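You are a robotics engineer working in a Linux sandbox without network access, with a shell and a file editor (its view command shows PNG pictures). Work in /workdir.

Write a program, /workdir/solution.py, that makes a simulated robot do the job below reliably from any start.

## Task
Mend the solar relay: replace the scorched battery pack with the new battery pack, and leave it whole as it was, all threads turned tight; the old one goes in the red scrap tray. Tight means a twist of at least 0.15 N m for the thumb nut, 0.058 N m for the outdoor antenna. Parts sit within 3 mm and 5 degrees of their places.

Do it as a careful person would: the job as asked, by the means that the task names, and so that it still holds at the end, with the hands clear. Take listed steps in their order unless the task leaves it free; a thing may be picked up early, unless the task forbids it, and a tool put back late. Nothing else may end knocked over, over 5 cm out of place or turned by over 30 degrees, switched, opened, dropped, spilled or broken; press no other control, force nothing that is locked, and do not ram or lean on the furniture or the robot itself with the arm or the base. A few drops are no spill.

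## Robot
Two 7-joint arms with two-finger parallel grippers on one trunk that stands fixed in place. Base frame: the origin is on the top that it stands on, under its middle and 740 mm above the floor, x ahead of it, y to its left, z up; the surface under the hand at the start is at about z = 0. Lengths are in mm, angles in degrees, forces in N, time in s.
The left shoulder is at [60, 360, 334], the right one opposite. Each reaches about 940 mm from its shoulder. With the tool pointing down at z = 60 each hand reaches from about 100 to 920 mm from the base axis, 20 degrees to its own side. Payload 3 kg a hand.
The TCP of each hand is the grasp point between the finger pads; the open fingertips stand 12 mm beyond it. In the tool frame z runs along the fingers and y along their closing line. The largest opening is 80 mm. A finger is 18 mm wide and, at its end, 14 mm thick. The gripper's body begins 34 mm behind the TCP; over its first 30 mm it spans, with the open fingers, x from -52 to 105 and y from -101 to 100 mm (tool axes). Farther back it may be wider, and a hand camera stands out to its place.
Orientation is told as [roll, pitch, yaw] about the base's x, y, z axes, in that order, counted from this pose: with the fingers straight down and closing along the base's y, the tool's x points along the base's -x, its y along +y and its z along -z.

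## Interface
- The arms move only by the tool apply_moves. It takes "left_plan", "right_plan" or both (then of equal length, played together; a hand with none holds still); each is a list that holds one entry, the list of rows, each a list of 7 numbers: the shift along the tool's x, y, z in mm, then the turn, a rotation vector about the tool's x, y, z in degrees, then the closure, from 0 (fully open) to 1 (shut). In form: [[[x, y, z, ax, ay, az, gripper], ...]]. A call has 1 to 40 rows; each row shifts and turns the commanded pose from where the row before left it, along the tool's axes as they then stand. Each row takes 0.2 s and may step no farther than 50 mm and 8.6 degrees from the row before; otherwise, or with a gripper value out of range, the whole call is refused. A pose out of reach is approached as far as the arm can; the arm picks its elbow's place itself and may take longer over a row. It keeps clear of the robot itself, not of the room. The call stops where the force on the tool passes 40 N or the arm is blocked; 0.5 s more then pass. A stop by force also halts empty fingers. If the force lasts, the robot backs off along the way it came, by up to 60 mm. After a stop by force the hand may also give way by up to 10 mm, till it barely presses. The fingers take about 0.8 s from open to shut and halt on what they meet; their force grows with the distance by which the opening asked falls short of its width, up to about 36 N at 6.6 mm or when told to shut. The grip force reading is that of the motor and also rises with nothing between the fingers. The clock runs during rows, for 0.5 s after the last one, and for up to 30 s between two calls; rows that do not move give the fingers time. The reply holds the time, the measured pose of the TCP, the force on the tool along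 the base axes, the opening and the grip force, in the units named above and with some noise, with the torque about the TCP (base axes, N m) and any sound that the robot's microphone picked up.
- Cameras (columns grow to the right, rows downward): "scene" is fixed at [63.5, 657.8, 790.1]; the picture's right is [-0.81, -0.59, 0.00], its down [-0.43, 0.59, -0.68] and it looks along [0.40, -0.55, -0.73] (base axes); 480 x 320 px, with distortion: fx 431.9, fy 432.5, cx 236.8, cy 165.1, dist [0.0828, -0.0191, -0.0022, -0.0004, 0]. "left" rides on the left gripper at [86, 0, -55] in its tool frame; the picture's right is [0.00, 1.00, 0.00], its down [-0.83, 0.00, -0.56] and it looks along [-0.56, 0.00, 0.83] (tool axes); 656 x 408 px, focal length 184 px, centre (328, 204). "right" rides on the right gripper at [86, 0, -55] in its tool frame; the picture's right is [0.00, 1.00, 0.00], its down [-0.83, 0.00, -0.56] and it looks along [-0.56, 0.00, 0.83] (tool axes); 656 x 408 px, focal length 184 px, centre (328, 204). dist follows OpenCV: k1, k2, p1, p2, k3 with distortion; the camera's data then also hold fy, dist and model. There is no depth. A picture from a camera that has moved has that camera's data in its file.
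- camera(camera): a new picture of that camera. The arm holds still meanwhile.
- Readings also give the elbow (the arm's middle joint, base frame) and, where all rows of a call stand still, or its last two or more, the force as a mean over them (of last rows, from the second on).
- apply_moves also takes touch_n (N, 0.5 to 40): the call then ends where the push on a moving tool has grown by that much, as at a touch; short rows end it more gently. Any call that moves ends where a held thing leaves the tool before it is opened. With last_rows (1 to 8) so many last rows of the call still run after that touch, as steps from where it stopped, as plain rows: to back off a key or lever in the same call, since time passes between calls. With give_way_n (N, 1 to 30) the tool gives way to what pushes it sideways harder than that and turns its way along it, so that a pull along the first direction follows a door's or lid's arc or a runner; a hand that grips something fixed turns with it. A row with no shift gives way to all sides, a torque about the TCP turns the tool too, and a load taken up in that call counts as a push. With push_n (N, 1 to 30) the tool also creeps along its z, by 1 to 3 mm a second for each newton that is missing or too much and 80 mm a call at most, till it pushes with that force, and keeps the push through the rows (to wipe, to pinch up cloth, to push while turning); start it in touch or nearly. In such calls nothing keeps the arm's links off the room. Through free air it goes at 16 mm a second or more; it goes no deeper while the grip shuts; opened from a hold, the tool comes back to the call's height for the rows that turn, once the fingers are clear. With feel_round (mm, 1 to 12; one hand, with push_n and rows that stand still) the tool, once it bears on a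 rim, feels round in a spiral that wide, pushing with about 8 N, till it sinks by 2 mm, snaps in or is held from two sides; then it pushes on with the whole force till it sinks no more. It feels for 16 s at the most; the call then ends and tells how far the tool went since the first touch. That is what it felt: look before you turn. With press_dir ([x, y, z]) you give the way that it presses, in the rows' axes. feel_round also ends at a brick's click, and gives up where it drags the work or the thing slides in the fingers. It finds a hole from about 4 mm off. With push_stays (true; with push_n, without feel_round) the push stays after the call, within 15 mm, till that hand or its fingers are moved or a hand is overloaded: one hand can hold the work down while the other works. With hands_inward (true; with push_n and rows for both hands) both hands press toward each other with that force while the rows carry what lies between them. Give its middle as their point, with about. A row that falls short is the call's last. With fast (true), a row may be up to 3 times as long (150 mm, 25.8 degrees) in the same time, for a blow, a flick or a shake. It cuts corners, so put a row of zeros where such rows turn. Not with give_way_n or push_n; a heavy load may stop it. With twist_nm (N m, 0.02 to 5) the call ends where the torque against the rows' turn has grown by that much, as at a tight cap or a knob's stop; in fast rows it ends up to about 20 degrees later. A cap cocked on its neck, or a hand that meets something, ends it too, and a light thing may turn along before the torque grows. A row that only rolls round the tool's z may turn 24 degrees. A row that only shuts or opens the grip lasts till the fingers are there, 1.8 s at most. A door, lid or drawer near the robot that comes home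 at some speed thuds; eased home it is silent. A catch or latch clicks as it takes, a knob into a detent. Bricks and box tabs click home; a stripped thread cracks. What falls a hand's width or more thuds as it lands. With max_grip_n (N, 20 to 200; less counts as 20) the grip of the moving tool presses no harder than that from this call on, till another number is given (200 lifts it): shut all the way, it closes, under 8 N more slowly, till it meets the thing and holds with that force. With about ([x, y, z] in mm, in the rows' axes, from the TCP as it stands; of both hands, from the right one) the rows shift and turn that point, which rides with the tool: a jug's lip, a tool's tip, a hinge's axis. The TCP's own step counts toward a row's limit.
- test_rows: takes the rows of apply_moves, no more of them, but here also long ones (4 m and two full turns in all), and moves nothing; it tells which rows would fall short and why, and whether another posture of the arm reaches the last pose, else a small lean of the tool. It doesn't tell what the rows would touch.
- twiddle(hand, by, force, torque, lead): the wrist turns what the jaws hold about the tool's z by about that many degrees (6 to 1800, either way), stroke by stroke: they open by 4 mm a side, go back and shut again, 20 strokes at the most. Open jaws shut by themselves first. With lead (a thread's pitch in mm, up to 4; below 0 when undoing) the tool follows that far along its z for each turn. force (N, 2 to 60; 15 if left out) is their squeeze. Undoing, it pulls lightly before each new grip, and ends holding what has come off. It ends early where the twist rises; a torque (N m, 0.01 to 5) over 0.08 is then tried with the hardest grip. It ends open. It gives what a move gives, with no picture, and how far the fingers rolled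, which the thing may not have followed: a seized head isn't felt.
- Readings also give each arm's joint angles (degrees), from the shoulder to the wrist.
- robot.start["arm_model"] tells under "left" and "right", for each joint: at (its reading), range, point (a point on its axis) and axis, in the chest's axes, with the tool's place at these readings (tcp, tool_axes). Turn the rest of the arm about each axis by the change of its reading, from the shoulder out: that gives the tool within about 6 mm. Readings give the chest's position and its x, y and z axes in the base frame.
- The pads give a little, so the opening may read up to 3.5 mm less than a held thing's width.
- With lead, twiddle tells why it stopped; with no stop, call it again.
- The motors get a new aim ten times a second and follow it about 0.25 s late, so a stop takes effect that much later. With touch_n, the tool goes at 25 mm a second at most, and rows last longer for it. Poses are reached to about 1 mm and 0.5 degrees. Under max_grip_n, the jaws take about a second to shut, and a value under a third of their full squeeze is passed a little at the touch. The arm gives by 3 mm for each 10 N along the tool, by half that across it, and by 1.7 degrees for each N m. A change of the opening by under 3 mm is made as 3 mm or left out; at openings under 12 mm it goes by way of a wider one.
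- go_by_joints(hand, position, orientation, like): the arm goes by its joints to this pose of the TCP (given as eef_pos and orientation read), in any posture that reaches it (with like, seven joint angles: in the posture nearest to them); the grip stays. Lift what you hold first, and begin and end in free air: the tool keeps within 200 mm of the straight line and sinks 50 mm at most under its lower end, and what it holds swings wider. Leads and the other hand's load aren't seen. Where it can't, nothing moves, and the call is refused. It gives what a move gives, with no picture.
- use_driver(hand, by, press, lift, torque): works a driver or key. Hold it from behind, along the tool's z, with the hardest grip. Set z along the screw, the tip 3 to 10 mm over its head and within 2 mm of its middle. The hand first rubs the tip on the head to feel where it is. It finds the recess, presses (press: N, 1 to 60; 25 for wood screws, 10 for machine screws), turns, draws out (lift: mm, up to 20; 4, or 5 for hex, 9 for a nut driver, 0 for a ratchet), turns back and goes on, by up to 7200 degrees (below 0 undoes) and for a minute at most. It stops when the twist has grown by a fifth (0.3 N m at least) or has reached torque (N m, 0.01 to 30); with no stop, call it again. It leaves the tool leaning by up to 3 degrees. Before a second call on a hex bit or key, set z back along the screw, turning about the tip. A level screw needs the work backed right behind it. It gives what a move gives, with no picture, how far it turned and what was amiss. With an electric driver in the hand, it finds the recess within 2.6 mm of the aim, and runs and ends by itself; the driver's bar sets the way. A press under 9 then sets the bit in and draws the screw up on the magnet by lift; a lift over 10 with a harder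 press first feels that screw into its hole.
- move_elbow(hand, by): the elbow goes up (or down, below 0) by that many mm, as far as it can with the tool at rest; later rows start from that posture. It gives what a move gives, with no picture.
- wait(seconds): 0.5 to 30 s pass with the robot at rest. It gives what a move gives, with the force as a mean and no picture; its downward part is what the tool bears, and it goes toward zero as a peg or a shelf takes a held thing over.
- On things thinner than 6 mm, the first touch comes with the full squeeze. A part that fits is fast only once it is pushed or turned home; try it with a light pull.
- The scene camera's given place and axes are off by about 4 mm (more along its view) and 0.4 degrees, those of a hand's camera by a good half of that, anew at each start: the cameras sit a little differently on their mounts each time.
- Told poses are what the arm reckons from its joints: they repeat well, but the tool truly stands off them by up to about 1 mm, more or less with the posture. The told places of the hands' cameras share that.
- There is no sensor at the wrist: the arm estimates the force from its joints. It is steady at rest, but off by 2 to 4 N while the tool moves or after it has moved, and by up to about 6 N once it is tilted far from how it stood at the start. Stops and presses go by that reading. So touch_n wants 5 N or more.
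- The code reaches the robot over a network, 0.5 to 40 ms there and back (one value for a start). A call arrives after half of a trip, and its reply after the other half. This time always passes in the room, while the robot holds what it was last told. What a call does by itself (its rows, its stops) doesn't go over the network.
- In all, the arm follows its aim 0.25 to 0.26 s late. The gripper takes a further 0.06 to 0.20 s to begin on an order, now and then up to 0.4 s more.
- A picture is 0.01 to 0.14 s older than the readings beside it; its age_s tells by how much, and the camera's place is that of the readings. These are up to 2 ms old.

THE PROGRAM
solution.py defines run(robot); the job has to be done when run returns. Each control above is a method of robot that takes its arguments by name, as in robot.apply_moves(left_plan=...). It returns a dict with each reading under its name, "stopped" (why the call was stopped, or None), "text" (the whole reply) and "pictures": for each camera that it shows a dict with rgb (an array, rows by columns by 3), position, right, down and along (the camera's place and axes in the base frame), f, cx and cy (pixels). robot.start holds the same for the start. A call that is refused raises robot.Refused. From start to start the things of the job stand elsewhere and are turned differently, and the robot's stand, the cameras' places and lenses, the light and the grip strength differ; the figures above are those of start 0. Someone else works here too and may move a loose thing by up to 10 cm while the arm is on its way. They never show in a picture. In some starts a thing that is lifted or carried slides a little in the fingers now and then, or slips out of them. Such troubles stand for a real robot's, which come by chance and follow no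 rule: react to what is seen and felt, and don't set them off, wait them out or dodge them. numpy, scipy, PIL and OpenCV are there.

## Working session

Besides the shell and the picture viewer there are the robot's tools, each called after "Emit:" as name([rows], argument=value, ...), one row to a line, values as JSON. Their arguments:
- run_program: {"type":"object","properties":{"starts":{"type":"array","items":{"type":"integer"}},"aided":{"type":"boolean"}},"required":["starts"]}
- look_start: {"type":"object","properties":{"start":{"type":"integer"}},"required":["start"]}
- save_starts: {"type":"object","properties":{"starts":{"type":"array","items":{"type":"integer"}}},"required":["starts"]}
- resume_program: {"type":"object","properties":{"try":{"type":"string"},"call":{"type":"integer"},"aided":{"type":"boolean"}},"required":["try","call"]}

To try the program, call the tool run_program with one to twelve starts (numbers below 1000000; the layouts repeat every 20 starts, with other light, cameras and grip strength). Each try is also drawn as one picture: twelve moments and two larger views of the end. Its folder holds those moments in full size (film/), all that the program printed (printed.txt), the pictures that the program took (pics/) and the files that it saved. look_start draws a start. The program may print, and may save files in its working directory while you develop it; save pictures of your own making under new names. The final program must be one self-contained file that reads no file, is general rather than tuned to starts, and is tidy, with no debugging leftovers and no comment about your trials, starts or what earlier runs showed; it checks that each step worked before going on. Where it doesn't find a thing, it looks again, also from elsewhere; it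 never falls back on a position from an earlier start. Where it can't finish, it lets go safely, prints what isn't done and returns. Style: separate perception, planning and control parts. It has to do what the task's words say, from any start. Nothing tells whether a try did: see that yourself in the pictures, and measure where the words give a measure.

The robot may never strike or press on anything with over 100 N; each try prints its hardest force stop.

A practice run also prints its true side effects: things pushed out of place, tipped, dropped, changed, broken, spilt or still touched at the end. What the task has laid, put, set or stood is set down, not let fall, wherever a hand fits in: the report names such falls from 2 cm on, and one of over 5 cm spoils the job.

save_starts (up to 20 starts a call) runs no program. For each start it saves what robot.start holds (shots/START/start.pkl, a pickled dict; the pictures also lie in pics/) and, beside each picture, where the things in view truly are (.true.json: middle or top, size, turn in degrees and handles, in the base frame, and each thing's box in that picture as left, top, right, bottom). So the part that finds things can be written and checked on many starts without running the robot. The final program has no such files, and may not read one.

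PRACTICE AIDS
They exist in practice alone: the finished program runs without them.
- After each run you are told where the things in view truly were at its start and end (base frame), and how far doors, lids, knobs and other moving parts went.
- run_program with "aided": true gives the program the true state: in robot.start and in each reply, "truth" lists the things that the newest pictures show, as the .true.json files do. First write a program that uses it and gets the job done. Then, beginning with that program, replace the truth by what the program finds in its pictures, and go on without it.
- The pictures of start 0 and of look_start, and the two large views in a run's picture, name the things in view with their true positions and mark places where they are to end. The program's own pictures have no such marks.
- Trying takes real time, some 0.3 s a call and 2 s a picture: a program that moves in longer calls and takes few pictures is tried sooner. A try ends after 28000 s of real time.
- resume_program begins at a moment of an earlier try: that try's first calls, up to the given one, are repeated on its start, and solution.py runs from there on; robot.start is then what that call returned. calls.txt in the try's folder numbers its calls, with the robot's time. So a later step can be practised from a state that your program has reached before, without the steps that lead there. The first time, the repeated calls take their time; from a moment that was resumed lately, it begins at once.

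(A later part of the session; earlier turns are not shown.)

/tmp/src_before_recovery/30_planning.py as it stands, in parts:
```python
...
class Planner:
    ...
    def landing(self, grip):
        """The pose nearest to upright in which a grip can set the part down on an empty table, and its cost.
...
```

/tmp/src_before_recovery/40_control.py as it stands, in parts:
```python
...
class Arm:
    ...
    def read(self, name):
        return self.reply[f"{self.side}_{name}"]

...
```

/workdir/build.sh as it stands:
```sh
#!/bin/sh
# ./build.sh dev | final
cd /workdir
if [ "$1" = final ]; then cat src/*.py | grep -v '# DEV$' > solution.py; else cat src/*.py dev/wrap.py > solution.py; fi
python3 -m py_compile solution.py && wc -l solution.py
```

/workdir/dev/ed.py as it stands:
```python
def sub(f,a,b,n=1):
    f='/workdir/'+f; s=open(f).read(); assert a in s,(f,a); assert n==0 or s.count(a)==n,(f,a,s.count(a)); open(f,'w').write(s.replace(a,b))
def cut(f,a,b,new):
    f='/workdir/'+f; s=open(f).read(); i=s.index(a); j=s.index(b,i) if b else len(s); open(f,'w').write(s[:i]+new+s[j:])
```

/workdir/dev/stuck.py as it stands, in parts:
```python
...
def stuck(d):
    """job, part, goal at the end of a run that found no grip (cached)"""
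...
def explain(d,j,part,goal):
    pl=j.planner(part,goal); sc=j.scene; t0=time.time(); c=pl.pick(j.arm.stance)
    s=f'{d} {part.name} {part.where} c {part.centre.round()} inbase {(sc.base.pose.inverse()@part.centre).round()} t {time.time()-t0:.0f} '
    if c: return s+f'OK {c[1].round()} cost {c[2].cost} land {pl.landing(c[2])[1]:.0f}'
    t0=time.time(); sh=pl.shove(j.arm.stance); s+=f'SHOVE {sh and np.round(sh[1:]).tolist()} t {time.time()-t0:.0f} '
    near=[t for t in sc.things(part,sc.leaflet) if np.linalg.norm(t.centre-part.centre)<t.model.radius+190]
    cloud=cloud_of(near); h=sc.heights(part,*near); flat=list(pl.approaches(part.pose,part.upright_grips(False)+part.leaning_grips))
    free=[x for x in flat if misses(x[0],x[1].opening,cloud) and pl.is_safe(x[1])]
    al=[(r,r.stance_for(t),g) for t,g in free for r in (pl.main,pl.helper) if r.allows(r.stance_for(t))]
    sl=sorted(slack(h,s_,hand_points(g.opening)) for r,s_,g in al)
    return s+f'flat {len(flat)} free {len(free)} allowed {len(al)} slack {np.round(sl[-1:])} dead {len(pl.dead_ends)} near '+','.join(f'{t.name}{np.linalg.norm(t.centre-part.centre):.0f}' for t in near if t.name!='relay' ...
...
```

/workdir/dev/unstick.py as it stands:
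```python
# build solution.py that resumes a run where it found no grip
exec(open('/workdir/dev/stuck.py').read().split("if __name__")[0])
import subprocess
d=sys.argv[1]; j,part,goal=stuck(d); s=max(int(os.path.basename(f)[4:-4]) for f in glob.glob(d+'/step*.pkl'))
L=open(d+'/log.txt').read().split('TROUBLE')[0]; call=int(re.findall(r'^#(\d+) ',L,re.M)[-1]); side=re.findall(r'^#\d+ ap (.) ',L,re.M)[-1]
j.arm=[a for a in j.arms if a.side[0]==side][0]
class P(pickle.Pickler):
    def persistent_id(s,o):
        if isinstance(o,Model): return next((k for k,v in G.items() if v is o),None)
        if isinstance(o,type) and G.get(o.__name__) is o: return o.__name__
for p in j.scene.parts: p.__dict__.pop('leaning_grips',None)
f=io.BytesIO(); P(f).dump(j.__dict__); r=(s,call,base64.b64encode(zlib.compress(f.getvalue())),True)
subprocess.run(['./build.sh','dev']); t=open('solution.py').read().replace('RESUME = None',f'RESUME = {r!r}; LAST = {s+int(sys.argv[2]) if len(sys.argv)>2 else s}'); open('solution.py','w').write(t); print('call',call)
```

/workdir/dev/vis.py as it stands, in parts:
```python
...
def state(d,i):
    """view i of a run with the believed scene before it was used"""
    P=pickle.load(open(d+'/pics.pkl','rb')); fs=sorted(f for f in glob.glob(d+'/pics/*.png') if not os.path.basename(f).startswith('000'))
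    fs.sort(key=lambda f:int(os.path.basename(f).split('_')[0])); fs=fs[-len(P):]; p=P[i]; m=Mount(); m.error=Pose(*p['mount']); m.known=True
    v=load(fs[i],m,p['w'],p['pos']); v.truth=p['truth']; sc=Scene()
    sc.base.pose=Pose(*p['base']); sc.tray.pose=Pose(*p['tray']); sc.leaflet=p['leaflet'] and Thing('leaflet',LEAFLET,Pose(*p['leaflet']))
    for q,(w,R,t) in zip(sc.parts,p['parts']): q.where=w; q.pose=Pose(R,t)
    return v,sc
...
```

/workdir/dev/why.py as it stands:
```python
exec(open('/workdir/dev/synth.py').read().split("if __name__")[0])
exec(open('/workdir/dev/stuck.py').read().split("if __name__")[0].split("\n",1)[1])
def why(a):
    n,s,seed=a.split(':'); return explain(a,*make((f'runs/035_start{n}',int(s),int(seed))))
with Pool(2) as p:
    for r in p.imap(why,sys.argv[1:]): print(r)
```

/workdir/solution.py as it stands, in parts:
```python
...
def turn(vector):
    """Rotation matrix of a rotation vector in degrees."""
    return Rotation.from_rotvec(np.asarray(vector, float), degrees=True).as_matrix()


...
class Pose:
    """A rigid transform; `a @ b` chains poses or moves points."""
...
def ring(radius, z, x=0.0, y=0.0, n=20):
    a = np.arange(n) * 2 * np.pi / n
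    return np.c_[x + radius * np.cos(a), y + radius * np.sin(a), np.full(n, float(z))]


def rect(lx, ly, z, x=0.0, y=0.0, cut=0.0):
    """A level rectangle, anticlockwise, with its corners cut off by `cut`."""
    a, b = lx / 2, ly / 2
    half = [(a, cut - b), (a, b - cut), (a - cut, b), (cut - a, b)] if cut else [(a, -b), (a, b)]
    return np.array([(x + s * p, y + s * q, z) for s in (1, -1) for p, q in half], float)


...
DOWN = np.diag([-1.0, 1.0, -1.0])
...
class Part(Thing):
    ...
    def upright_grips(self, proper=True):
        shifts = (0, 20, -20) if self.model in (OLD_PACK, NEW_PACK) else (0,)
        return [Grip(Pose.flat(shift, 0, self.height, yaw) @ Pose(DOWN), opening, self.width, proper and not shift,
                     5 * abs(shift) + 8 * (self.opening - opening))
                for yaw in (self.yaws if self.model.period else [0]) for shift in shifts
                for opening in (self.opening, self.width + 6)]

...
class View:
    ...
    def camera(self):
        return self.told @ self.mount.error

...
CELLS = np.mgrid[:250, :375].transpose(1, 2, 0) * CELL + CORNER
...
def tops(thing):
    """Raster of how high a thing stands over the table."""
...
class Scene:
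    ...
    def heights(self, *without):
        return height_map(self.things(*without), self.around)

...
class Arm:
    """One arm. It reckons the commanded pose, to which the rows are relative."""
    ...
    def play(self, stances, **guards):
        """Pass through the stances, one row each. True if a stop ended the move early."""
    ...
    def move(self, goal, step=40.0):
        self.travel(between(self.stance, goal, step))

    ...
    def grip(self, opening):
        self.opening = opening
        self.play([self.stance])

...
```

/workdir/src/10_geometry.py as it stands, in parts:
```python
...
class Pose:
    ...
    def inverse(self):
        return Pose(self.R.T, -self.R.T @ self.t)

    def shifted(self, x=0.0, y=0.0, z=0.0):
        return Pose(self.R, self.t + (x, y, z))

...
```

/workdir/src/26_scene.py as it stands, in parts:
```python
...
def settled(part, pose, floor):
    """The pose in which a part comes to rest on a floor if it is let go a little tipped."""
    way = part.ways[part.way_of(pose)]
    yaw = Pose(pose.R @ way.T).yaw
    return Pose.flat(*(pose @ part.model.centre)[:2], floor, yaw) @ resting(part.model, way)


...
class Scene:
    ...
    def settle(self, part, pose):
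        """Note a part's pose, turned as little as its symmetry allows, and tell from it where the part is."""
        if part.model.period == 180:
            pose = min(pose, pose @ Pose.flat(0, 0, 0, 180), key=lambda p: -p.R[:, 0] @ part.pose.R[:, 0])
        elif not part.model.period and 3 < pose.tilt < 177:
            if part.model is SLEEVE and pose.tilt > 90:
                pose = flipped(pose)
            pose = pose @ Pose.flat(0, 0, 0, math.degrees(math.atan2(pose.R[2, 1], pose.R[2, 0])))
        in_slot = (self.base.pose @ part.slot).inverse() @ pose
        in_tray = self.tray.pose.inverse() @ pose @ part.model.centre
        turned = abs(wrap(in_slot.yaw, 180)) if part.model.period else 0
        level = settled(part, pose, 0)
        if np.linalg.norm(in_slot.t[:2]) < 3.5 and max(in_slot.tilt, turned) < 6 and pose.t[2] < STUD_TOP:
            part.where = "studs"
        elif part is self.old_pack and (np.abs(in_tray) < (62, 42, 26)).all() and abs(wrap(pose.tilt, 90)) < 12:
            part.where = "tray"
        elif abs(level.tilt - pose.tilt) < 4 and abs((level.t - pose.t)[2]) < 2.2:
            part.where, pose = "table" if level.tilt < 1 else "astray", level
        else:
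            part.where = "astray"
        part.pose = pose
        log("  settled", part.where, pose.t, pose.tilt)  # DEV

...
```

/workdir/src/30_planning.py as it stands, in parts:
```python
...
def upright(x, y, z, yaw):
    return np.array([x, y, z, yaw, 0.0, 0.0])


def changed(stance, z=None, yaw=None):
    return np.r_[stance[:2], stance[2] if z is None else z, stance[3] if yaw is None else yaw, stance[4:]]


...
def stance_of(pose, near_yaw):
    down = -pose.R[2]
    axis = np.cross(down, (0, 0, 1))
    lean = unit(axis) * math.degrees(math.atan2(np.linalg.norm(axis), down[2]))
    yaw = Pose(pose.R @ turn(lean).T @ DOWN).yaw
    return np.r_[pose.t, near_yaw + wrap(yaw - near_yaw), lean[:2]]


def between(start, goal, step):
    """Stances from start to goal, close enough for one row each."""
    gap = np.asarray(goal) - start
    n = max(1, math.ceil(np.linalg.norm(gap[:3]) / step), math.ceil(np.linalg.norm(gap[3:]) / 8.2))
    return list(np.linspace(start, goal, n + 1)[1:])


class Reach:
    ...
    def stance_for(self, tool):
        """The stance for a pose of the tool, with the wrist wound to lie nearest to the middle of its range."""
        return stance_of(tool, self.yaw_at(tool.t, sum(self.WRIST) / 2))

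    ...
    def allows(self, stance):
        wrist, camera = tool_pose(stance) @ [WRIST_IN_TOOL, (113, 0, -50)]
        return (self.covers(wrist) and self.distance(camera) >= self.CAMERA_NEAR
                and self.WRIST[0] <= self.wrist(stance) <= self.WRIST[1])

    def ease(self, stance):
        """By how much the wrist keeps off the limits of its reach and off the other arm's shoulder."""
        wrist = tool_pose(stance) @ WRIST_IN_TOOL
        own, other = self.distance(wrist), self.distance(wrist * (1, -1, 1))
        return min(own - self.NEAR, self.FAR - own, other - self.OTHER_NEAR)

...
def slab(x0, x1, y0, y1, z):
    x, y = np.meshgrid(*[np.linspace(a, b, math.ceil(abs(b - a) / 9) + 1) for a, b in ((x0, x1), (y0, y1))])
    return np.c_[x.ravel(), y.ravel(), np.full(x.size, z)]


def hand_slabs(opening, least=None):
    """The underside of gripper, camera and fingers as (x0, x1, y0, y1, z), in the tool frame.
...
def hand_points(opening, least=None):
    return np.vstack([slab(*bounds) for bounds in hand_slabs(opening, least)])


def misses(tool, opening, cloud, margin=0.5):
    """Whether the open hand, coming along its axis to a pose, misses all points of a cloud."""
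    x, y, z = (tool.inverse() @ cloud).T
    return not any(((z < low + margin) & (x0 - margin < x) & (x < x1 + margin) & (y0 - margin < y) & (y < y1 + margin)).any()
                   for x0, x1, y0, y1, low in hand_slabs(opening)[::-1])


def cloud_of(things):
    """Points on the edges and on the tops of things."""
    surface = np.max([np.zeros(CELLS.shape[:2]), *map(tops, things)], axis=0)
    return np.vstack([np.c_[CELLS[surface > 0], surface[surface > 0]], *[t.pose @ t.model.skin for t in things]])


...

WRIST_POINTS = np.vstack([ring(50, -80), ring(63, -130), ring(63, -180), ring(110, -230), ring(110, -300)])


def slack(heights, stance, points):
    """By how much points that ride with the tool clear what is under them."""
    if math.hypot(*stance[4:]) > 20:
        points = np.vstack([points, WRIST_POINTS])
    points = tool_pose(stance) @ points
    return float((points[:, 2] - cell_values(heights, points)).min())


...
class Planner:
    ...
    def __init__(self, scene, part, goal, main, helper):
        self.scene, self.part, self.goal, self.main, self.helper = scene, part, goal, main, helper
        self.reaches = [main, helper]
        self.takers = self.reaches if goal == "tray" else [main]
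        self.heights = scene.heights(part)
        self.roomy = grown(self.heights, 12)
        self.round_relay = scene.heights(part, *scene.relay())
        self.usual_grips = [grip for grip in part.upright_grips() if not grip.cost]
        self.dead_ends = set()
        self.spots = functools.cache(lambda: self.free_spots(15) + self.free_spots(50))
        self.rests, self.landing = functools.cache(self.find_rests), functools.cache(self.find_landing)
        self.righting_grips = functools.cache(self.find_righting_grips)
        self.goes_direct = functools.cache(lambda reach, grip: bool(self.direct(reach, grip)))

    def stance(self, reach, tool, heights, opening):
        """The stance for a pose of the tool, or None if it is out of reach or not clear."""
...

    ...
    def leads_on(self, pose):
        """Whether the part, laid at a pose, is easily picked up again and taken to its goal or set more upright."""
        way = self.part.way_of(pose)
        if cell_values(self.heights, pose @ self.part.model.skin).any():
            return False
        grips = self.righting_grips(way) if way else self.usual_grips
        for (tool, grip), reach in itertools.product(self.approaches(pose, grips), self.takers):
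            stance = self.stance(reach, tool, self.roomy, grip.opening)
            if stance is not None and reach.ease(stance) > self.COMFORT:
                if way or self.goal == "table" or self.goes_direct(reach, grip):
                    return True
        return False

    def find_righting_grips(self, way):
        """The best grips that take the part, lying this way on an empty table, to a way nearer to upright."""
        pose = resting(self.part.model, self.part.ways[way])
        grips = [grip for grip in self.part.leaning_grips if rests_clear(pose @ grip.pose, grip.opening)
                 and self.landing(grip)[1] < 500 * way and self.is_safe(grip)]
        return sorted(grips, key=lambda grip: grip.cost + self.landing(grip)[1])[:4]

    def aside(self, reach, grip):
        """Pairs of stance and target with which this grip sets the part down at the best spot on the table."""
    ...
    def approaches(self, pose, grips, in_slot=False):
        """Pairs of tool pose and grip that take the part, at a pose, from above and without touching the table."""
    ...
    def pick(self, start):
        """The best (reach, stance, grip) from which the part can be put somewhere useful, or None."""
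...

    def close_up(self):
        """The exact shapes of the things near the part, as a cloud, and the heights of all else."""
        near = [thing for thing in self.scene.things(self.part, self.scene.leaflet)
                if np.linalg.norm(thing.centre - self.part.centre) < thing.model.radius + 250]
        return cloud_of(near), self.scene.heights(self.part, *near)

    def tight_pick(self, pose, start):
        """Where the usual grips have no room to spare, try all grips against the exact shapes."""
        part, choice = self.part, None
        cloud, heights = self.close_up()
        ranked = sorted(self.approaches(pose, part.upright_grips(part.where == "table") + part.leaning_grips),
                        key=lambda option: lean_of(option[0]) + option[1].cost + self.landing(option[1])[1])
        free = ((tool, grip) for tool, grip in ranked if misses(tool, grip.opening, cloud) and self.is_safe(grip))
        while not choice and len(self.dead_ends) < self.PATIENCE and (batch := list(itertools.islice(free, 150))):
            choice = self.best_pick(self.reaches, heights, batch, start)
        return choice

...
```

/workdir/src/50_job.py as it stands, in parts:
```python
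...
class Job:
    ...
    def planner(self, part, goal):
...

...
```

```bash
cd /workdir && cut -c1-150 runs/042_start407/log.txt | grep -v "   gap\|test $\| pic \|cands\|follow [^a]" | sed -n 1,48p; python3 dev/unstick.py runs/039_start405
```

```text
===== 1 antenna table call 78 t 124
  plan shove [414.9, -183.4, 16.0, -0.0, -0.0, 15.0] [379.9, -183.4, 16.0, 0.0, -0.0, 15.0]
#79 mo l 134.2 384.1 -183.9 96.3 | 0.0 0.0 135.7 F 0.1 -2.0 0.6 T -0.12 w 32.5 J 25 -151 by=200 left hand out of reach, approached as far as the arm c
#81 ap l 141.2 426.9 -183.2 59.1 | -0.2 15.1 -0.2 F -0.6 -1.8 -0.3 T 0.03 w 0.0 J -8 39
   follow antenna q 0.77 e 0.78 n 100 moved [0.1, 0.1, 0.0] -0.2 tilt 92.0 ERR [-0.2, 0.6, -0.5] - tilt 92
#83 ap l 142.2 426.5 -184.0 59.7 | 0.0 14.9 0.3 F 0.3 -2.3 0.3 T -0.12 w 0.0 J -8 40
#84 ap l 144.7 414.7 -183.7 16.0 | 0.1 14.9 0.3 F 1.1 -1.2 1.0 T 0.06 w 0.0 J -7 39 touch=7
#85 ap l 146.4 400.0 -183.2 17.4 | -0.2 14.7 0.3 F -1.0 -1.6 0.1 T 0.01 w 0.0 J -6 40 touch=6 stopped in row 6 (left hand): TOUCH
#86 ap l 147.3 404.9 -183.4 15.6 | 0.1 15.2 -0.1 F -0.1 -1.0 0.3 T -0.1 w 0.0 J -6 39
#87 ap l 148.6 416.3 -183.6 59.6 | 0.1 15.1 -0.1 F -0.3 0.1 0.8 T -0.1 w 0.0 J -7 40
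#88 ap l 149.7 416.3 -183.6 59.5 | 0.1 15.1 -0.1 F -0.33 0.11 0.81 T -0.1 w 21.9 J -7 40
#90 ap l 151.5 380.1 -183.7 210.0 | 0.2 0.0 15.5 F -0.2 0.7 1.1 T -0.04 w 21.9 J -15 70
#93 ap l 155.3 380.1 -183.8 209.9 | 0.0 0.1 -104.5 F 0.6 0.4 -0.8 T 0.06 w 21.9 J 3 -44
#96 ap l 159.1 379.7 -184.4 210.2 | -0.3 0.2 135.4 F -0.6 -1.7 0.6 T 0.08 w 21.9 J 18 -159
   locate antenna q 0.76 e 0.87 n 150 moved [-7.6, -2.5, -0.8] 0.1 tilt 92.0 ERR [0.9, 0.6, -1.3] - tilt 92
  settled astray [349.5, -146.1, 7.4] 92.0
#99 ap l 161.6 371.6 -187.8 95.8 | 0.1 0.0 134.5 F -1.8 0.0 0.1 T 0.01 w 21.9 J 15 -156
#102 ap l 165.8 372.0 -187.6 96.0 | 0.0 0.0 -105.3 F -1.1 -0.5 0.0 T -0.04 w 21.9 J -4 -48
#105 ap l 170.0 371.8 -187.4 95.6 | 0.2 -0.1 14.7 F 1.7 -1.9 -0.2 T -0.05 w 21.9 J -24 61
   locate antenna q 0.65 e 0.73 n 150 moved [-0.2, 0.0, 0.4] 0.1 tilt 91.9 ERR [0.7, 0.6, -0.8] - tilt 92
  settled astray [349.2, -146.1, 7.8] 91.9
  plan pick astray True [375.1, -189.9, 16.2, -59.4, 0.0, 7.9] 341.0 9.7
#108 ap l 175.7 379.2 -194.9 60.5 | 0.2 8.0 -59.2 F -1.3 0.4 0.9 T 0.0 w 21.9 J -12 -6
   follow antenna q 0.69 e 0.7 n 100 moved [0.3, -0.1, 0.0] 0.3 tilt 91.9 ERR [1.1, 0.6, -0.8] - tilt 92
#110 ap l 176.6 379.1 -195.0 60.8 | 0.2 8.0 -59.2 F -1.3 0.3 0.9 T 0.0 w 21.9 J -12 -6
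#111 ap l 178.9 375.0 -190.4 16.3 | 0.2 8.0 -59.2 F -0.9 -0.3 0.1 T 0.04 w 21.9 J -11 -6 touch=7
#112 ap l 180.0 375.1 -190.3 16.2 | -0.3 7.8 -59.3 F -0.31 -0.36 0.57 T 0.0 w 9.2 J -10 -6
#113 ap l 181.5 374.8 -190.3 41.0 | -0.3 7.8 -59.3 F 0.0 -0.4 -0.6 T -0.08 w 9.2 J -11 -6
  plan put table [219.2, 81.2, 16.5, -105.0, -0.0, 8.0] 92.0
#115 ap l 186.0 219.0 80.6 41.5 | 0.3 8.0 -105.0 F -1.6 -0.5 0.6 T -0.13 w 9.2 J -16 -30
   held antenna q 0.98 e 1.0 n 100 moved [-0.0, 0.6, 0.9] -0.0 tilt 92.1 ERR [-0.2, 1.0, 0.3] - tilt 92
   in hand [49.9, -0.2, 14.5] [0.0, -0.1, -84.1]
#117 ap l 187.0 218.9 80.7 41.2 | 0.1 8.0 -104.9 F -1.4 -0.5 0.2 T -0.16 w 9.2 J -16 -30
#118 ap l 189.5 219.2 80.1 15.7 | 0.2 8.0 -104.8 F -0.6 0.5 1.6 T 0.03 w 9.2 J -14 -30 touch=5 stopped in row 10 (left hand): TOUCH
   touch True 0.05
#119 ap l 190.9 219.2 80.0 15.7 | 0.2 8.0 -104.8 F -0.89 0.47 1.3 T 0.02 w 18.0 J -14 -30
#120 ap l 192.2 217.3 74.4 60.8 | 0.2 7.9 -104.9 F -0.2 -0.4 -0.4 T -0.17 w 18.0 J -15 -29
   follow antenna q 0.81 e 0.83 n 100 moved [-0.4, -0.5, 0.0] 0.5 tilt 92.0 ERR [-0.0, 0.4, 0.5] - tilt 92
  settled astray [232.0, 129.8, 8.2] 92.0
  plan pick astray True [215.4, 65.7, 14.4, -104.5, 0.0, 2.0] 251.0 9.7
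#123 ap l 195.3 214.9 63.9 59.7 | -0.1 2.1 -104.4 F -1.2 -0.4 0.1 T -0.05 w 21.1 J -14 -42
   follow antenna q 0.87 e 0.88 n 100 moved [0.2, 0.2, -0.0] -0.2 tilt 92.0 ERR [0.1, 0.6, 0.5] - tilt 92
#125 ap l 196.3 214.8 64.0 59.5 | -0.1 2.1 -104.4 F -1.2 -0.4 0.1 T -0.05 w 21.1 J -14 -42
#126 ap l 198.8 216.0 65.4 14.0 | -0.1 2.1 -104.4 F 0.3 -0.9 0.7 T 0.19 w 21.1 J -4 -47 touch=7
#127 ap l 199.9 215.9 65.5 13.9 | -0.1 2.1 -104.9 F 0.23 -0.88 0.76 T 0.16 w 9.0 J -4 -47
#128 ap l 201.4 215.3 65.5 39.3 | -0.1 2.1 -104.9 F 0.6 -0.6 -0.6 T 0.03 w 9.0 J -9 -46
  plan put table [215.3, 66.3, 14.4, -105.0, -0.0, 2.0] 92.0
#130 ap l 203.4 215.1 65.7 39.3 | -0.1 2.1 -104.9 F -0.9 -0.9 0.3 T 0.1 w 9.0 J -9 -46
2266 solution.py
call 415
```

```bash
cd /workdir && cat > /tmp/v.py <<'E'
exec(open('/workdir/dev/stuck.py').read().split("if __name__")[0])
j,part,goal=stuck('runs/039_start407'); v,sc2=state('runs/042_start407',14); part.pose=sc2.parts[0].pose; print(part.pose.t,part.centre,part.pose.tilt)
pl=j.planner(part,goal); print('leads',pl.leads_on(part.pose))
for (tool,g),r in itertools.product(pl.approaches(part.pose,pl.righting_grips(1)),pl.reaches):
    st=r.stance_for(tool); print(r.sign,st,g.cost,g.pose.t,r.allows(st),round(r.ease(st)),round(slack(pl.roomy,st,hand_points(g.opening)),1),pl.landing(g)[1], bool(pl.aside(r,g)))
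print(pl.pick(j.arm.stance)[1], len(pl.dead_ends))
E
python3 /tmp/v.py
```

```text
[232.8 130.7  33.9] [220.3  84.3  32.3] 91.90000000000002
leads True
1 [ 215.2   65.    42.5 -105.    -0.1   49.9] 307.0 [-10.9   0.   67.6] True 99 27.9 41.99999999999997 True
-1 [215.2  65.   42.5 255.   -0.1  49.9] 307.0 [-10.9   0.   67.6] True 4 27.9 41.99999999999997 True
1 [ 215.4   66.2   42.7 -105.    -0.1   43.9] 307.0 [-11.    0.   66.5] True 115 27.8 48.00000000000003 True
-1 [215.4  66.2  42.7 255.   -0.1  43.9] 307.0 [-11.    0.   66.5] True 20 27.8 48.00000000000003 True
1 [ 214.8   63.6   43.8 -105.    -0.1   49.9] 319.0 [-12.2   0.   69.1] True 97 29.2 41.99999999999997 True
-1 [214.8  63.6  43.8 255.   -0.1  49.9] 319.0 [-12.2   0.   69.1] True 2 29.2 41.99999999999997 True
1 [ 215.1   64.8   44.1 -105.    -0.1   43.9] 319.0 [-12.5   0.   67.8] True 114 29.2 48.00000000000003 True
-1 [215.1  64.8  44.1 255.   -0.1  43.9] 319.0 [-12.5   0.   67.8] True 19 29.2 48.00000000000003 True
1 [212.4  65.8  42.2 -98.4 -17.1  48.7] 307.0 [-10.9   0.   67.6] True 96 17.8 41.99999999999997 True
-1 [212.4  65.8  42.2 261.6 -17.1  48.7] 307.0 [-10.9   0.   67.6] False 1 17.8 41.99999999999997 True
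1 [212.7  66.9  42.3 -99.4 -16.6  42.9] 307.0 [-11.    0.   66.5] True 113 21.6 48.00000000000003 True
-1 [212.7  66.9  42.3 260.6 -16.6  42.9] 307.0 [-11.    0.   66.5] False 18 21.6 48.00000000000003 True
1 [211.7  64.4  43.4 -98.4 -17.1  48.7] 319.0 [-12.2   0.   69.1] True 95 19.0 41.99999999999997 True
-1 [211.7  64.4  43.4 261.6 -17.1  48.7] 319.0 [-12.2   0.   69.1] False 0 19.0 41.99999999999997 True
1 [212.   65.7  43.7 -99.4 -16.6  42.9] 319.0 [-12.5   0.   67.8] True 112 23.0 48.00000000000003 True
-1 [212.   65.7  43.7 260.6 -16.6  42.9] 319.0 [-12.5   0.   67.8] False 17 23.0 48.00000000000003 True
1 [ 217.9   64.3   42.2 -111.5   16.9   48.7] 307.0 [-10.9   0.   67.6] True 107 -10.2 41.99999999999997 True
-1 [217.9  64.3  42.2 248.5  16.9  48.7] 307.0 [-10.9   0.   67.6] True 12 -10.2 41.99999999999997 True
1 [ 218.2   65.4   42.3 -110.5   16.4   42.9] 307.0 [-11.    0.   66.5] True 124 -2.2 48.00000000000003 True
-1 [218.2  65.4  42.3 249.5  16.4  42.9] 307.0 [-11.    0.   66.5] True 29 -2.2 48.00000000000003 True
1 [ 217.8   62.8   43.4 -111.5   16.9   48.7] 319.0 [-12.2   0.   69.1] True 106 -9.0 41.99999999999997 True
-1 [217.8  62.8  43.4 248.5  16.9  48.7] 319.0 [-12.2   0.   69.1] True 11 -9.0 41.99999999999997 True
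1 [ 218.2   64.    43.7 -110.5   16.4   42.9] 319.0 [-12.5   0.   67.8] True 123 -0.8 48.00000000000003 True
-1 [218.2  64.   43.7 249.5  16.4  42.9] 319.0 [-12.5   0.   67.8] True 28 -0.8 48.00000000000003 True
[ 215.4   65.8   33.3 -105.    -0.1   37.9] 0
```

```bash
cd /workdir && cat > /tmp/v.py <<'E'
exec(open('/workdir/dev/stuck.py').read().split("if __name__")[0])
j,part,goal=stuck('runs/039_start407'); v,sc2=state('runs/042_start407',13); part.pose=settled(part,sc2.parts[0].pose,0); print(part.pose.t,part.centre,part.pose.tilt)
pl=j.planner(part,goal); print('leads',pl.leads_on(part.pose))
c=pl.pick(j.arm.stance); print(c[1],c[2].cost,pl.landing(c[2])[1], len(pl.dead_ends))
part.pose=part.pose.shifted(z=.5)
pl=j.planner(part,goal);c=pl.pick(j.arm.stance); print(c[1],c[2].cost,pl.landing(c[2])[1], len(pl.dead_ends))
E
python3 /tmp/v.py; grep -n "plan pick\|plan put" runs/042_start407/log.txt | head -8
```

```text
[220.5  83.3   0. ] [220.5  83.3  48. ] 0.0
leads False
[ 220.5   83.3   71.  -104.7   -0.     0. ] 0 0.0 0
[ 220.5   83.3   71.5 -104.7   -0.     0. ] 0 0.0 0
49:  plan pick astray True [375.1, -189.9, 16.2, -59.4, 0.0, 7.9] 341.0 9.7
61:  plan put table [219.2, 81.2, 16.5, -105.0, -0.0, 8.0] 92.0
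78:  plan pick astray True [215.4, 65.7, 14.4, -104.5, 0.0, 2.0] 251.0 9.7
90:  plan put table [215.3, 66.3, 14.4, -105.0, -0.0, 2.0] 92.0
107:  plan pick astray True [215.8, 65.6, 14.4, -104.7, 0.0, 2.0] 251.0 9.7
119:  plan put table [215.3, 66.3, 14.4, -105.0, -0.0, 2.0] 92.0
136:  plan pick astray True [215.5, 66.0, 14.4, -104.8, 0.0, 2.0] 251.0 9.7
148:  plan put table [215.3, 66.3, 14.4, -105.0, -0.0, 2.0] 92.0
```

```bash
cd /workdir && python3 - <<'E'
exec(open('/workdir/dev/ed.py').read())
sub('src/26_scene.py',"math.atan2(pose.R[2, 1], pose.R[2, 0])","math.atan2(-pose.R[2, 1], -pose.R[2, 0])")
E
cat > /tmp/v.py <<'E'
exec(open('/workdir/dev/stuck.py').read().split("if __name__")[0])
j,part,goal=stuck('runs/039_start407')
for i in (10,13):
  v,sc2=state('runs/042_start407',i); part.pose=sc2.parts[0].pose; print(part.pose.t,part.centre,part.pose.tilt,sc2.parts[0].where, part.pose.R[2])
  for k in (0,1):
    pl=j.planner(part,goal); print('leads',pl.leads_on(part.pose))
    c=pl.pick(j.arm.stance); print(c[1],c[2].cost,pl.landing(c[2])[1], len(pl.dead_ends))
    j.scene.settle(part,part.pose)
E
python3 /tmp/v.py
```

```text
[232.  129.8   8.2] [220.   83.4   6.5] 91.99986409677993 astray [ 1. -0. -0.]
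leads False
[ 215.4   65.7   14.4 -104.5    0.     2. ] 251.0 502.0000000000001 0
leads True
[ 215.4   65.7   14.4 -104.5   -0.     2. ] 251.0 502.0000000000001 0
[232.6 129.7   8.2] [220.5  83.3   6.5] 91.99978496971485 astray [ 1.  0. -0.]
leads False
[ 215.8   65.6   14.4 -104.7    0.     2. ] 251.0 502.0000000000001 0
leads True
[ 215.8   65.6   14.4 -104.7   -0.     2. ] 251.0 502.0000000000001 0
```

```bash
cd /workdir && cat >> /tmp/v.py <<'E'
cloud,h=pl.close_up()
for tool,g in list(pl.approaches(part.pose,pl.righting_grips(1)))[:6]:
    x,y,z=(tool.inverse()@cloud).T; dep=np.array([np.min([low-z,x-x0,x1-x,y-y0,y1-y],0) for x0,x1,y0,y1,low in hand_slabs(g.opening)]); k=np.unravel_index(dep.argmax(),dep.shape)
    print(tool.t,misses(tool,g.opening,cloud),dep.max(),k[0],cloud[k[1]],(x[k[1]],y[k[1]],z[k[1]]),pl.stance(pl.main,tool,h,g.opening))
E
python3 /tmp/v.py | tail -6
```

```text
leads True
[ 215.8   65.6   14.4 -104.7   -0.     2. ] 251.0 502.0000000000001 0
[215.4  63.9  16.7] False 16.650243473172026 1 [254.4 -34.3  66.8] (np.float64(-16.349756526827974), np.float64(62.61353200597853), np.float64(-97.44483265828714)) [ 215.4   63.9   16.7 -104.7   -0.    50. ]
[215.7  65.   16.8] False 5.627211868787626 1 [254.4 -34.3  66.8] (np.float64(-27.372788131212374), np.float64(62.61353200597853), np.float64(-95.88714009811822)) [ 215.7   65.    16.8 -104.7   -0.    44. ]
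[215.   62.4  18. ] False 16.65024347317201 1 [254.4 -34.3  66.8] (np.float64(-16.34975652682799), np.float64(62.613532005978556), np.float64(-95.44483265828713)) [ 215.    62.4   18.  -104.7   -0.    50. ]
[215.3  63.7  18.3] False 5.627211868787626 1 [254.4 -34.3  66.8] (np.float64(-27.372788131212374), np.float64(62.613532005978556), np.float64(-93.88714009811821)) [ 215.3   63.7   18.3 -104.7   -0.    44. ]
```

```bash
cd /workdir && python3 - <<'E'
exec(open('/workdir/dev/ed.py').read())
cut('src/30_planning.py','    def close_up','    def tight_pick','''    def find_shapes(self):
        """The exact shapes of the other things, as a cloud, and the heights of what the hand has to keep well off."""
        things = self.scene.things(self.part, self.scene.leaflet)
        return cloud_of(things), self.scene.heights(self.part, *things)

''')
sub('src/30_planning.py','self.close_up()','self.shapes()',0)
sub('src/30_planning.py',"        self.righting_grips = functools.cache(self.find_righting_grips)\n","        self.righting_grips, self.shapes = functools.cache(self.find_righting_grips), functools.cache(self.find_shapes)\n")
sub('src/30_planning.py','''                if way or self.goal == "table" or self.goes_direct(reach, grip):
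                    return True
''','''                if way and misses(tool, grip.opening, self.shapes()[0], 10):
                    return True
                if not way and (self.goal == "table" or self.goes_direct(reach, grip)):
                    return True
''')
sub('src/30_planning.py','''    surface = np.max([np.zeros(CELLS.shape[:2]), *map(tops, things)], axis=0)
''','''    surface = np.max([tops(thing) for thing in things], axis=0)
''')
sub('src/30_planning.py','''WRIST_POINTS = np.vstack([ring(50, -80), ring(63, -130), ring(63, -180), ring(110, -230), ring(110, -300)])
''','''WRIST_POINTS = np.vstack([slab(-33, 33, -101, 101, -75), slab(-33, 33, -101, 101, -100), ring(50, -80),
                          ring(63, -130), ring(63, -180), ring(110, -230), ring(110, -300)])
''')
sub('src/30_planning.py','''    x, y, z = (tool.inverse() @ cloud).T
''','''    local = tool.inverse() @ cloud
    x, y, z = local[(np.abs(local[:, :2]) < 115 + margin).all(1)].T
''')
sub('src/30_planning.py','''        return sorted(grips, key=lambda grip: grip.cost + self.landing(grip)[1])[:4]
''','''        grips.sort(key=lambda grip: grip.cost + self.landing(grip)[1], reverse=True)
        return list({grip.pose.R.round(2).tobytes(): grip for grip in grips}.values())
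''')
sub('src/30_planning.py','"""The best grips that take the part, lying this way on an empty table, to a way nearer to upright."""','"""From each side, the best grip that takes the part, lying this way on an empty table, nearer to upright."""')
cut('dev/stuck.py',"    near=[t for t in sc.things","    free=","    cloud,h=pl.shapes(); near=[t for t in sc.things(part,sc.leaflet) if np.linalg.norm(t.centre-part.centre)<170]; flat=list(pl.approaches(part.pose,part.upright_grips(False)+part.leaning_grips))\n")
E
export OMP_NUM_THREADS=1; rm runs/039_*/stuck.pkl; python3 dev/stuck.py runs/039_start40{0,1,2,4,5,6,7} | cut -c1-200; python3 dev/why.py 238:10:11010 207:10:1010 | cut -c1-200
cat > dev/x_push.py <<'E'
import numpy as np
def run(robot):
    arm = Arm(robot, 'left'); c = np.array([220., 84.]); yaw = -105
    arm.grip(0)
    def show(tag, r): print(tag, r['left_eef_pos'], r['left_contact_force'], r['stopped'], [(t['centre'], t['yaw']) for t in r.get('truth', []) if 'antenna' in t['name']])
    for lean in (0, -15, 15, 30, 30):
        arm.move(changed(arm.stance, z=90)); r = robot.camera(camera='left'); t = [t for t in r['truth'] if 'antenna' in t['name']][0]
        print(t)
        c = np.array(t['centre'][:2])
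        u = np.array([0.966, -0.259]) * (1 if c[0] < 240 else -1); h = math.degrees(math.atan2(u[1], u[0]))
        R = turn([0, 0, -15]) @ DOWN @ turn([0, lean * (1 if c[0] < 240 else -1), 0]); tips = rect(18, 28, 12) @ R.T
        p = np.r_[c - 24 * u - tips.mean(0)[:2], 2 - tips[:, 2].min()]
        s = stance_of(Pose(R, p), arm.stance[3]); print('lean', lean, 'overhang', -R[:2, 2] @ u > 0, s)
        arm.move(changed(s, z=90)); arm.move(s, 8)
        for k in range(1, 4):
            arm.play(between(arm.stance, np.r_[s[:2] + 15 * k * u, s[2:]], 4), touch_n=12); show(k, arm.reply)
E
cat src/*.py | grep -v '# DEV$' > solution.py; cat dev/x_push.py >> solution.py; grep -n "^#1[23][0-9] " runs/042_start407/log.txt | cut -c1-60 | sed -n 1,2p; sed -n 195,203p runs/042_start407/calls.txt | cut -c1-100
```

```text
runs/039_start400 antenna astray c [268. 178.   6.] inbase [  77. -119.    6.] t 1 OK [306. 193.  18.  22.  -0.  44.] cost 369.0 land 48
runs/039_start401 antenna astray c [346. 198.   6.] inbase [-108.  106.    6.] t 1 OK [358. 184.  17. -50.  -0.  44.] cost 307.0 land 48
runs/039_start402 thumb nut astray c [241. 124.   8.] inbase [-26. -72.   8.] t 10 OK [244. 122.  27. 139.   0.  18.] cost 319.0 land 1518
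runs/039_start404 thumb nut astray c [343.  -2.   8.] inbase [-23. 179.   8.] t 3 OK [346.   5.  17.  68.   0.  48.] cost 313.0 land 626
runs/039_start405 sleeve astray c [364. 175.  18.] inbase [-15.  28.  18.] t 9 OK [369. 170.  26. -41.  -0.  36.] cost 263.0 land 222
runs/039_start406 sleeve astray c [376.  78.  18.] inbase [-34.  28.  18.] t 8 OK [384.  71.  30. -42.   1.  30.] cost 341.0 land 500
runs/039_start407 antenna astray c [ 384. -183.    6.] inbase [ -0. 130.   6.] t 2 SHOVE [[415.0, -183.0, 16.0, -0.0, -0.0, 15.0], [380.0, -183.0, 16.0, -0.0, -0.0, 15.0]] t 8 flat 1808 free 382 allow
238:10:11010 new pack astray c [386. 256.  10.] inbase [-189.   -5.   10.] t 4 OK [383. 257.  19. 161.  -0. -24.] cost 290.0 land 650
207:10:1010 new pack astray c [341. 149.  10.] inbase [-291.  -31.   10.] t 3 OK [ 341.  149.   20. -150.    0.   54.] cost 290.0 land 578
73:#120 ap l 192.2 217.3 74.4 60.8 | 0.2 7.9 -104.9 F -0.2 -
75:#121 pic 9
195 274.5 s apply_moves
196 275.9 s apply_moves
197 277.2 s apply_moves
198 277.2 s camera
199 278.6 s test_rows
200 280.3 s apply_moves
201 280.3 s camera
202 281.3 s apply_moves
203 283.6 s apply_moves
```

```bash
cd /workdir && ls && ls runs | tail -5 && wc -l src/*.py && cat build.sh && cat dev/x_push.py && sed -n 110,130p runs/042_start407/calls.txt
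```

```text
__pycache__
build.sh
dev
pics
runs
shots
solution.py
src
start0
039_start406
039_start407
040_start401
041_start404
042_start407
    37 src/00_head.py
   159 src/10_geometry.py
    40 src/15_models.py
   103 src/17_parts.py
   262 src/20_vision.py
   135 src/22_search.py
    79 src/24_table.py
   219 src/26_scene.py
   457 src/30_planning.py
   185 src/40_control.py
   503 src/50_job.py
  2179 total
#!/bin/sh
# ./build.sh dev | final
cd /workdir
if [ "$1" = final ]; then cat src/*.py | grep -v '# DEV$' > solution.py; else cat src/*.py dev/wrap.py > solution.py; fi
python3 -m py_compile solution.py && wc -l solution.py
import numpy as np
def run(robot):
    arm = Arm(robot, 'left'); c = np.array([220., 84.]); yaw = -105
    arm.grip(0)
    def show(tag, r): print(tag, r['left_eef_pos'], r['left_contact_force'], r['stopped'], [(t['centre'], t['yaw']) for t in r.get('truth', []) if 'antenna' in t['name']])
    for lean in (0, -15, 15, 30, 30):
        arm.move(changed(arm.stance, z=90)); r = robot.camera(camera='left'); t = [t for t in r['truth'] if 'antenna' in t['name']][0]
        print(t)
        c = np.array(t['centre'][:2])
        u = np.array([0.966, -0.259]) * (1 if c[0] < 240 else -1); h = math.degrees(math.atan2(u[1], u[0]))
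        R = turn([0, 0, -15]) @ DOWN @ turn([0, lean * (1 if c[0] < 240 else -1), 0]); tips = rect(18, 28, 12) @ R.T
        p = np.r_[c - 24 * u - tips.mean(0)[:2], 2 - tips[:, 2].min()]
        s = stance_of(Pose(R, p), arm.stance[3]); print('lean', lean, 'overhang', -R[:2, 2] @ u > 0, s)
        arm.move(changed(s, z=90)); arm.move(s, 8)
        for k in range(1, 4):
            arm.play(between(arm.stance, np.r_[s[:2] + 15 * k * u, s[2:]], 4), touch_n=12); show(k, arm.reply)
110 175.7 s apply_moves
111 175.7 s camera
112 176.6 s apply_moves
113 178.9 s apply_moves
114 180.0 s apply_moves
115 181.5 s apply_moves
116 182.4 s test_rows
117 186.0 s apply_moves
118 186.1 s camera
119 187.0 s apply_moves
120 189.5 s apply_moves
121 190.9 s apply_moves
122 192.2 s apply_moves
123 192.2 s camera
124 193.6 s test_rows
125 195.3 s apply_moves
126 195.3 s camera
127 196.3 s apply_moves
128 198.8 s apply_moves
129 199.9 s apply_moves
130 201.4 s apply_moves
```

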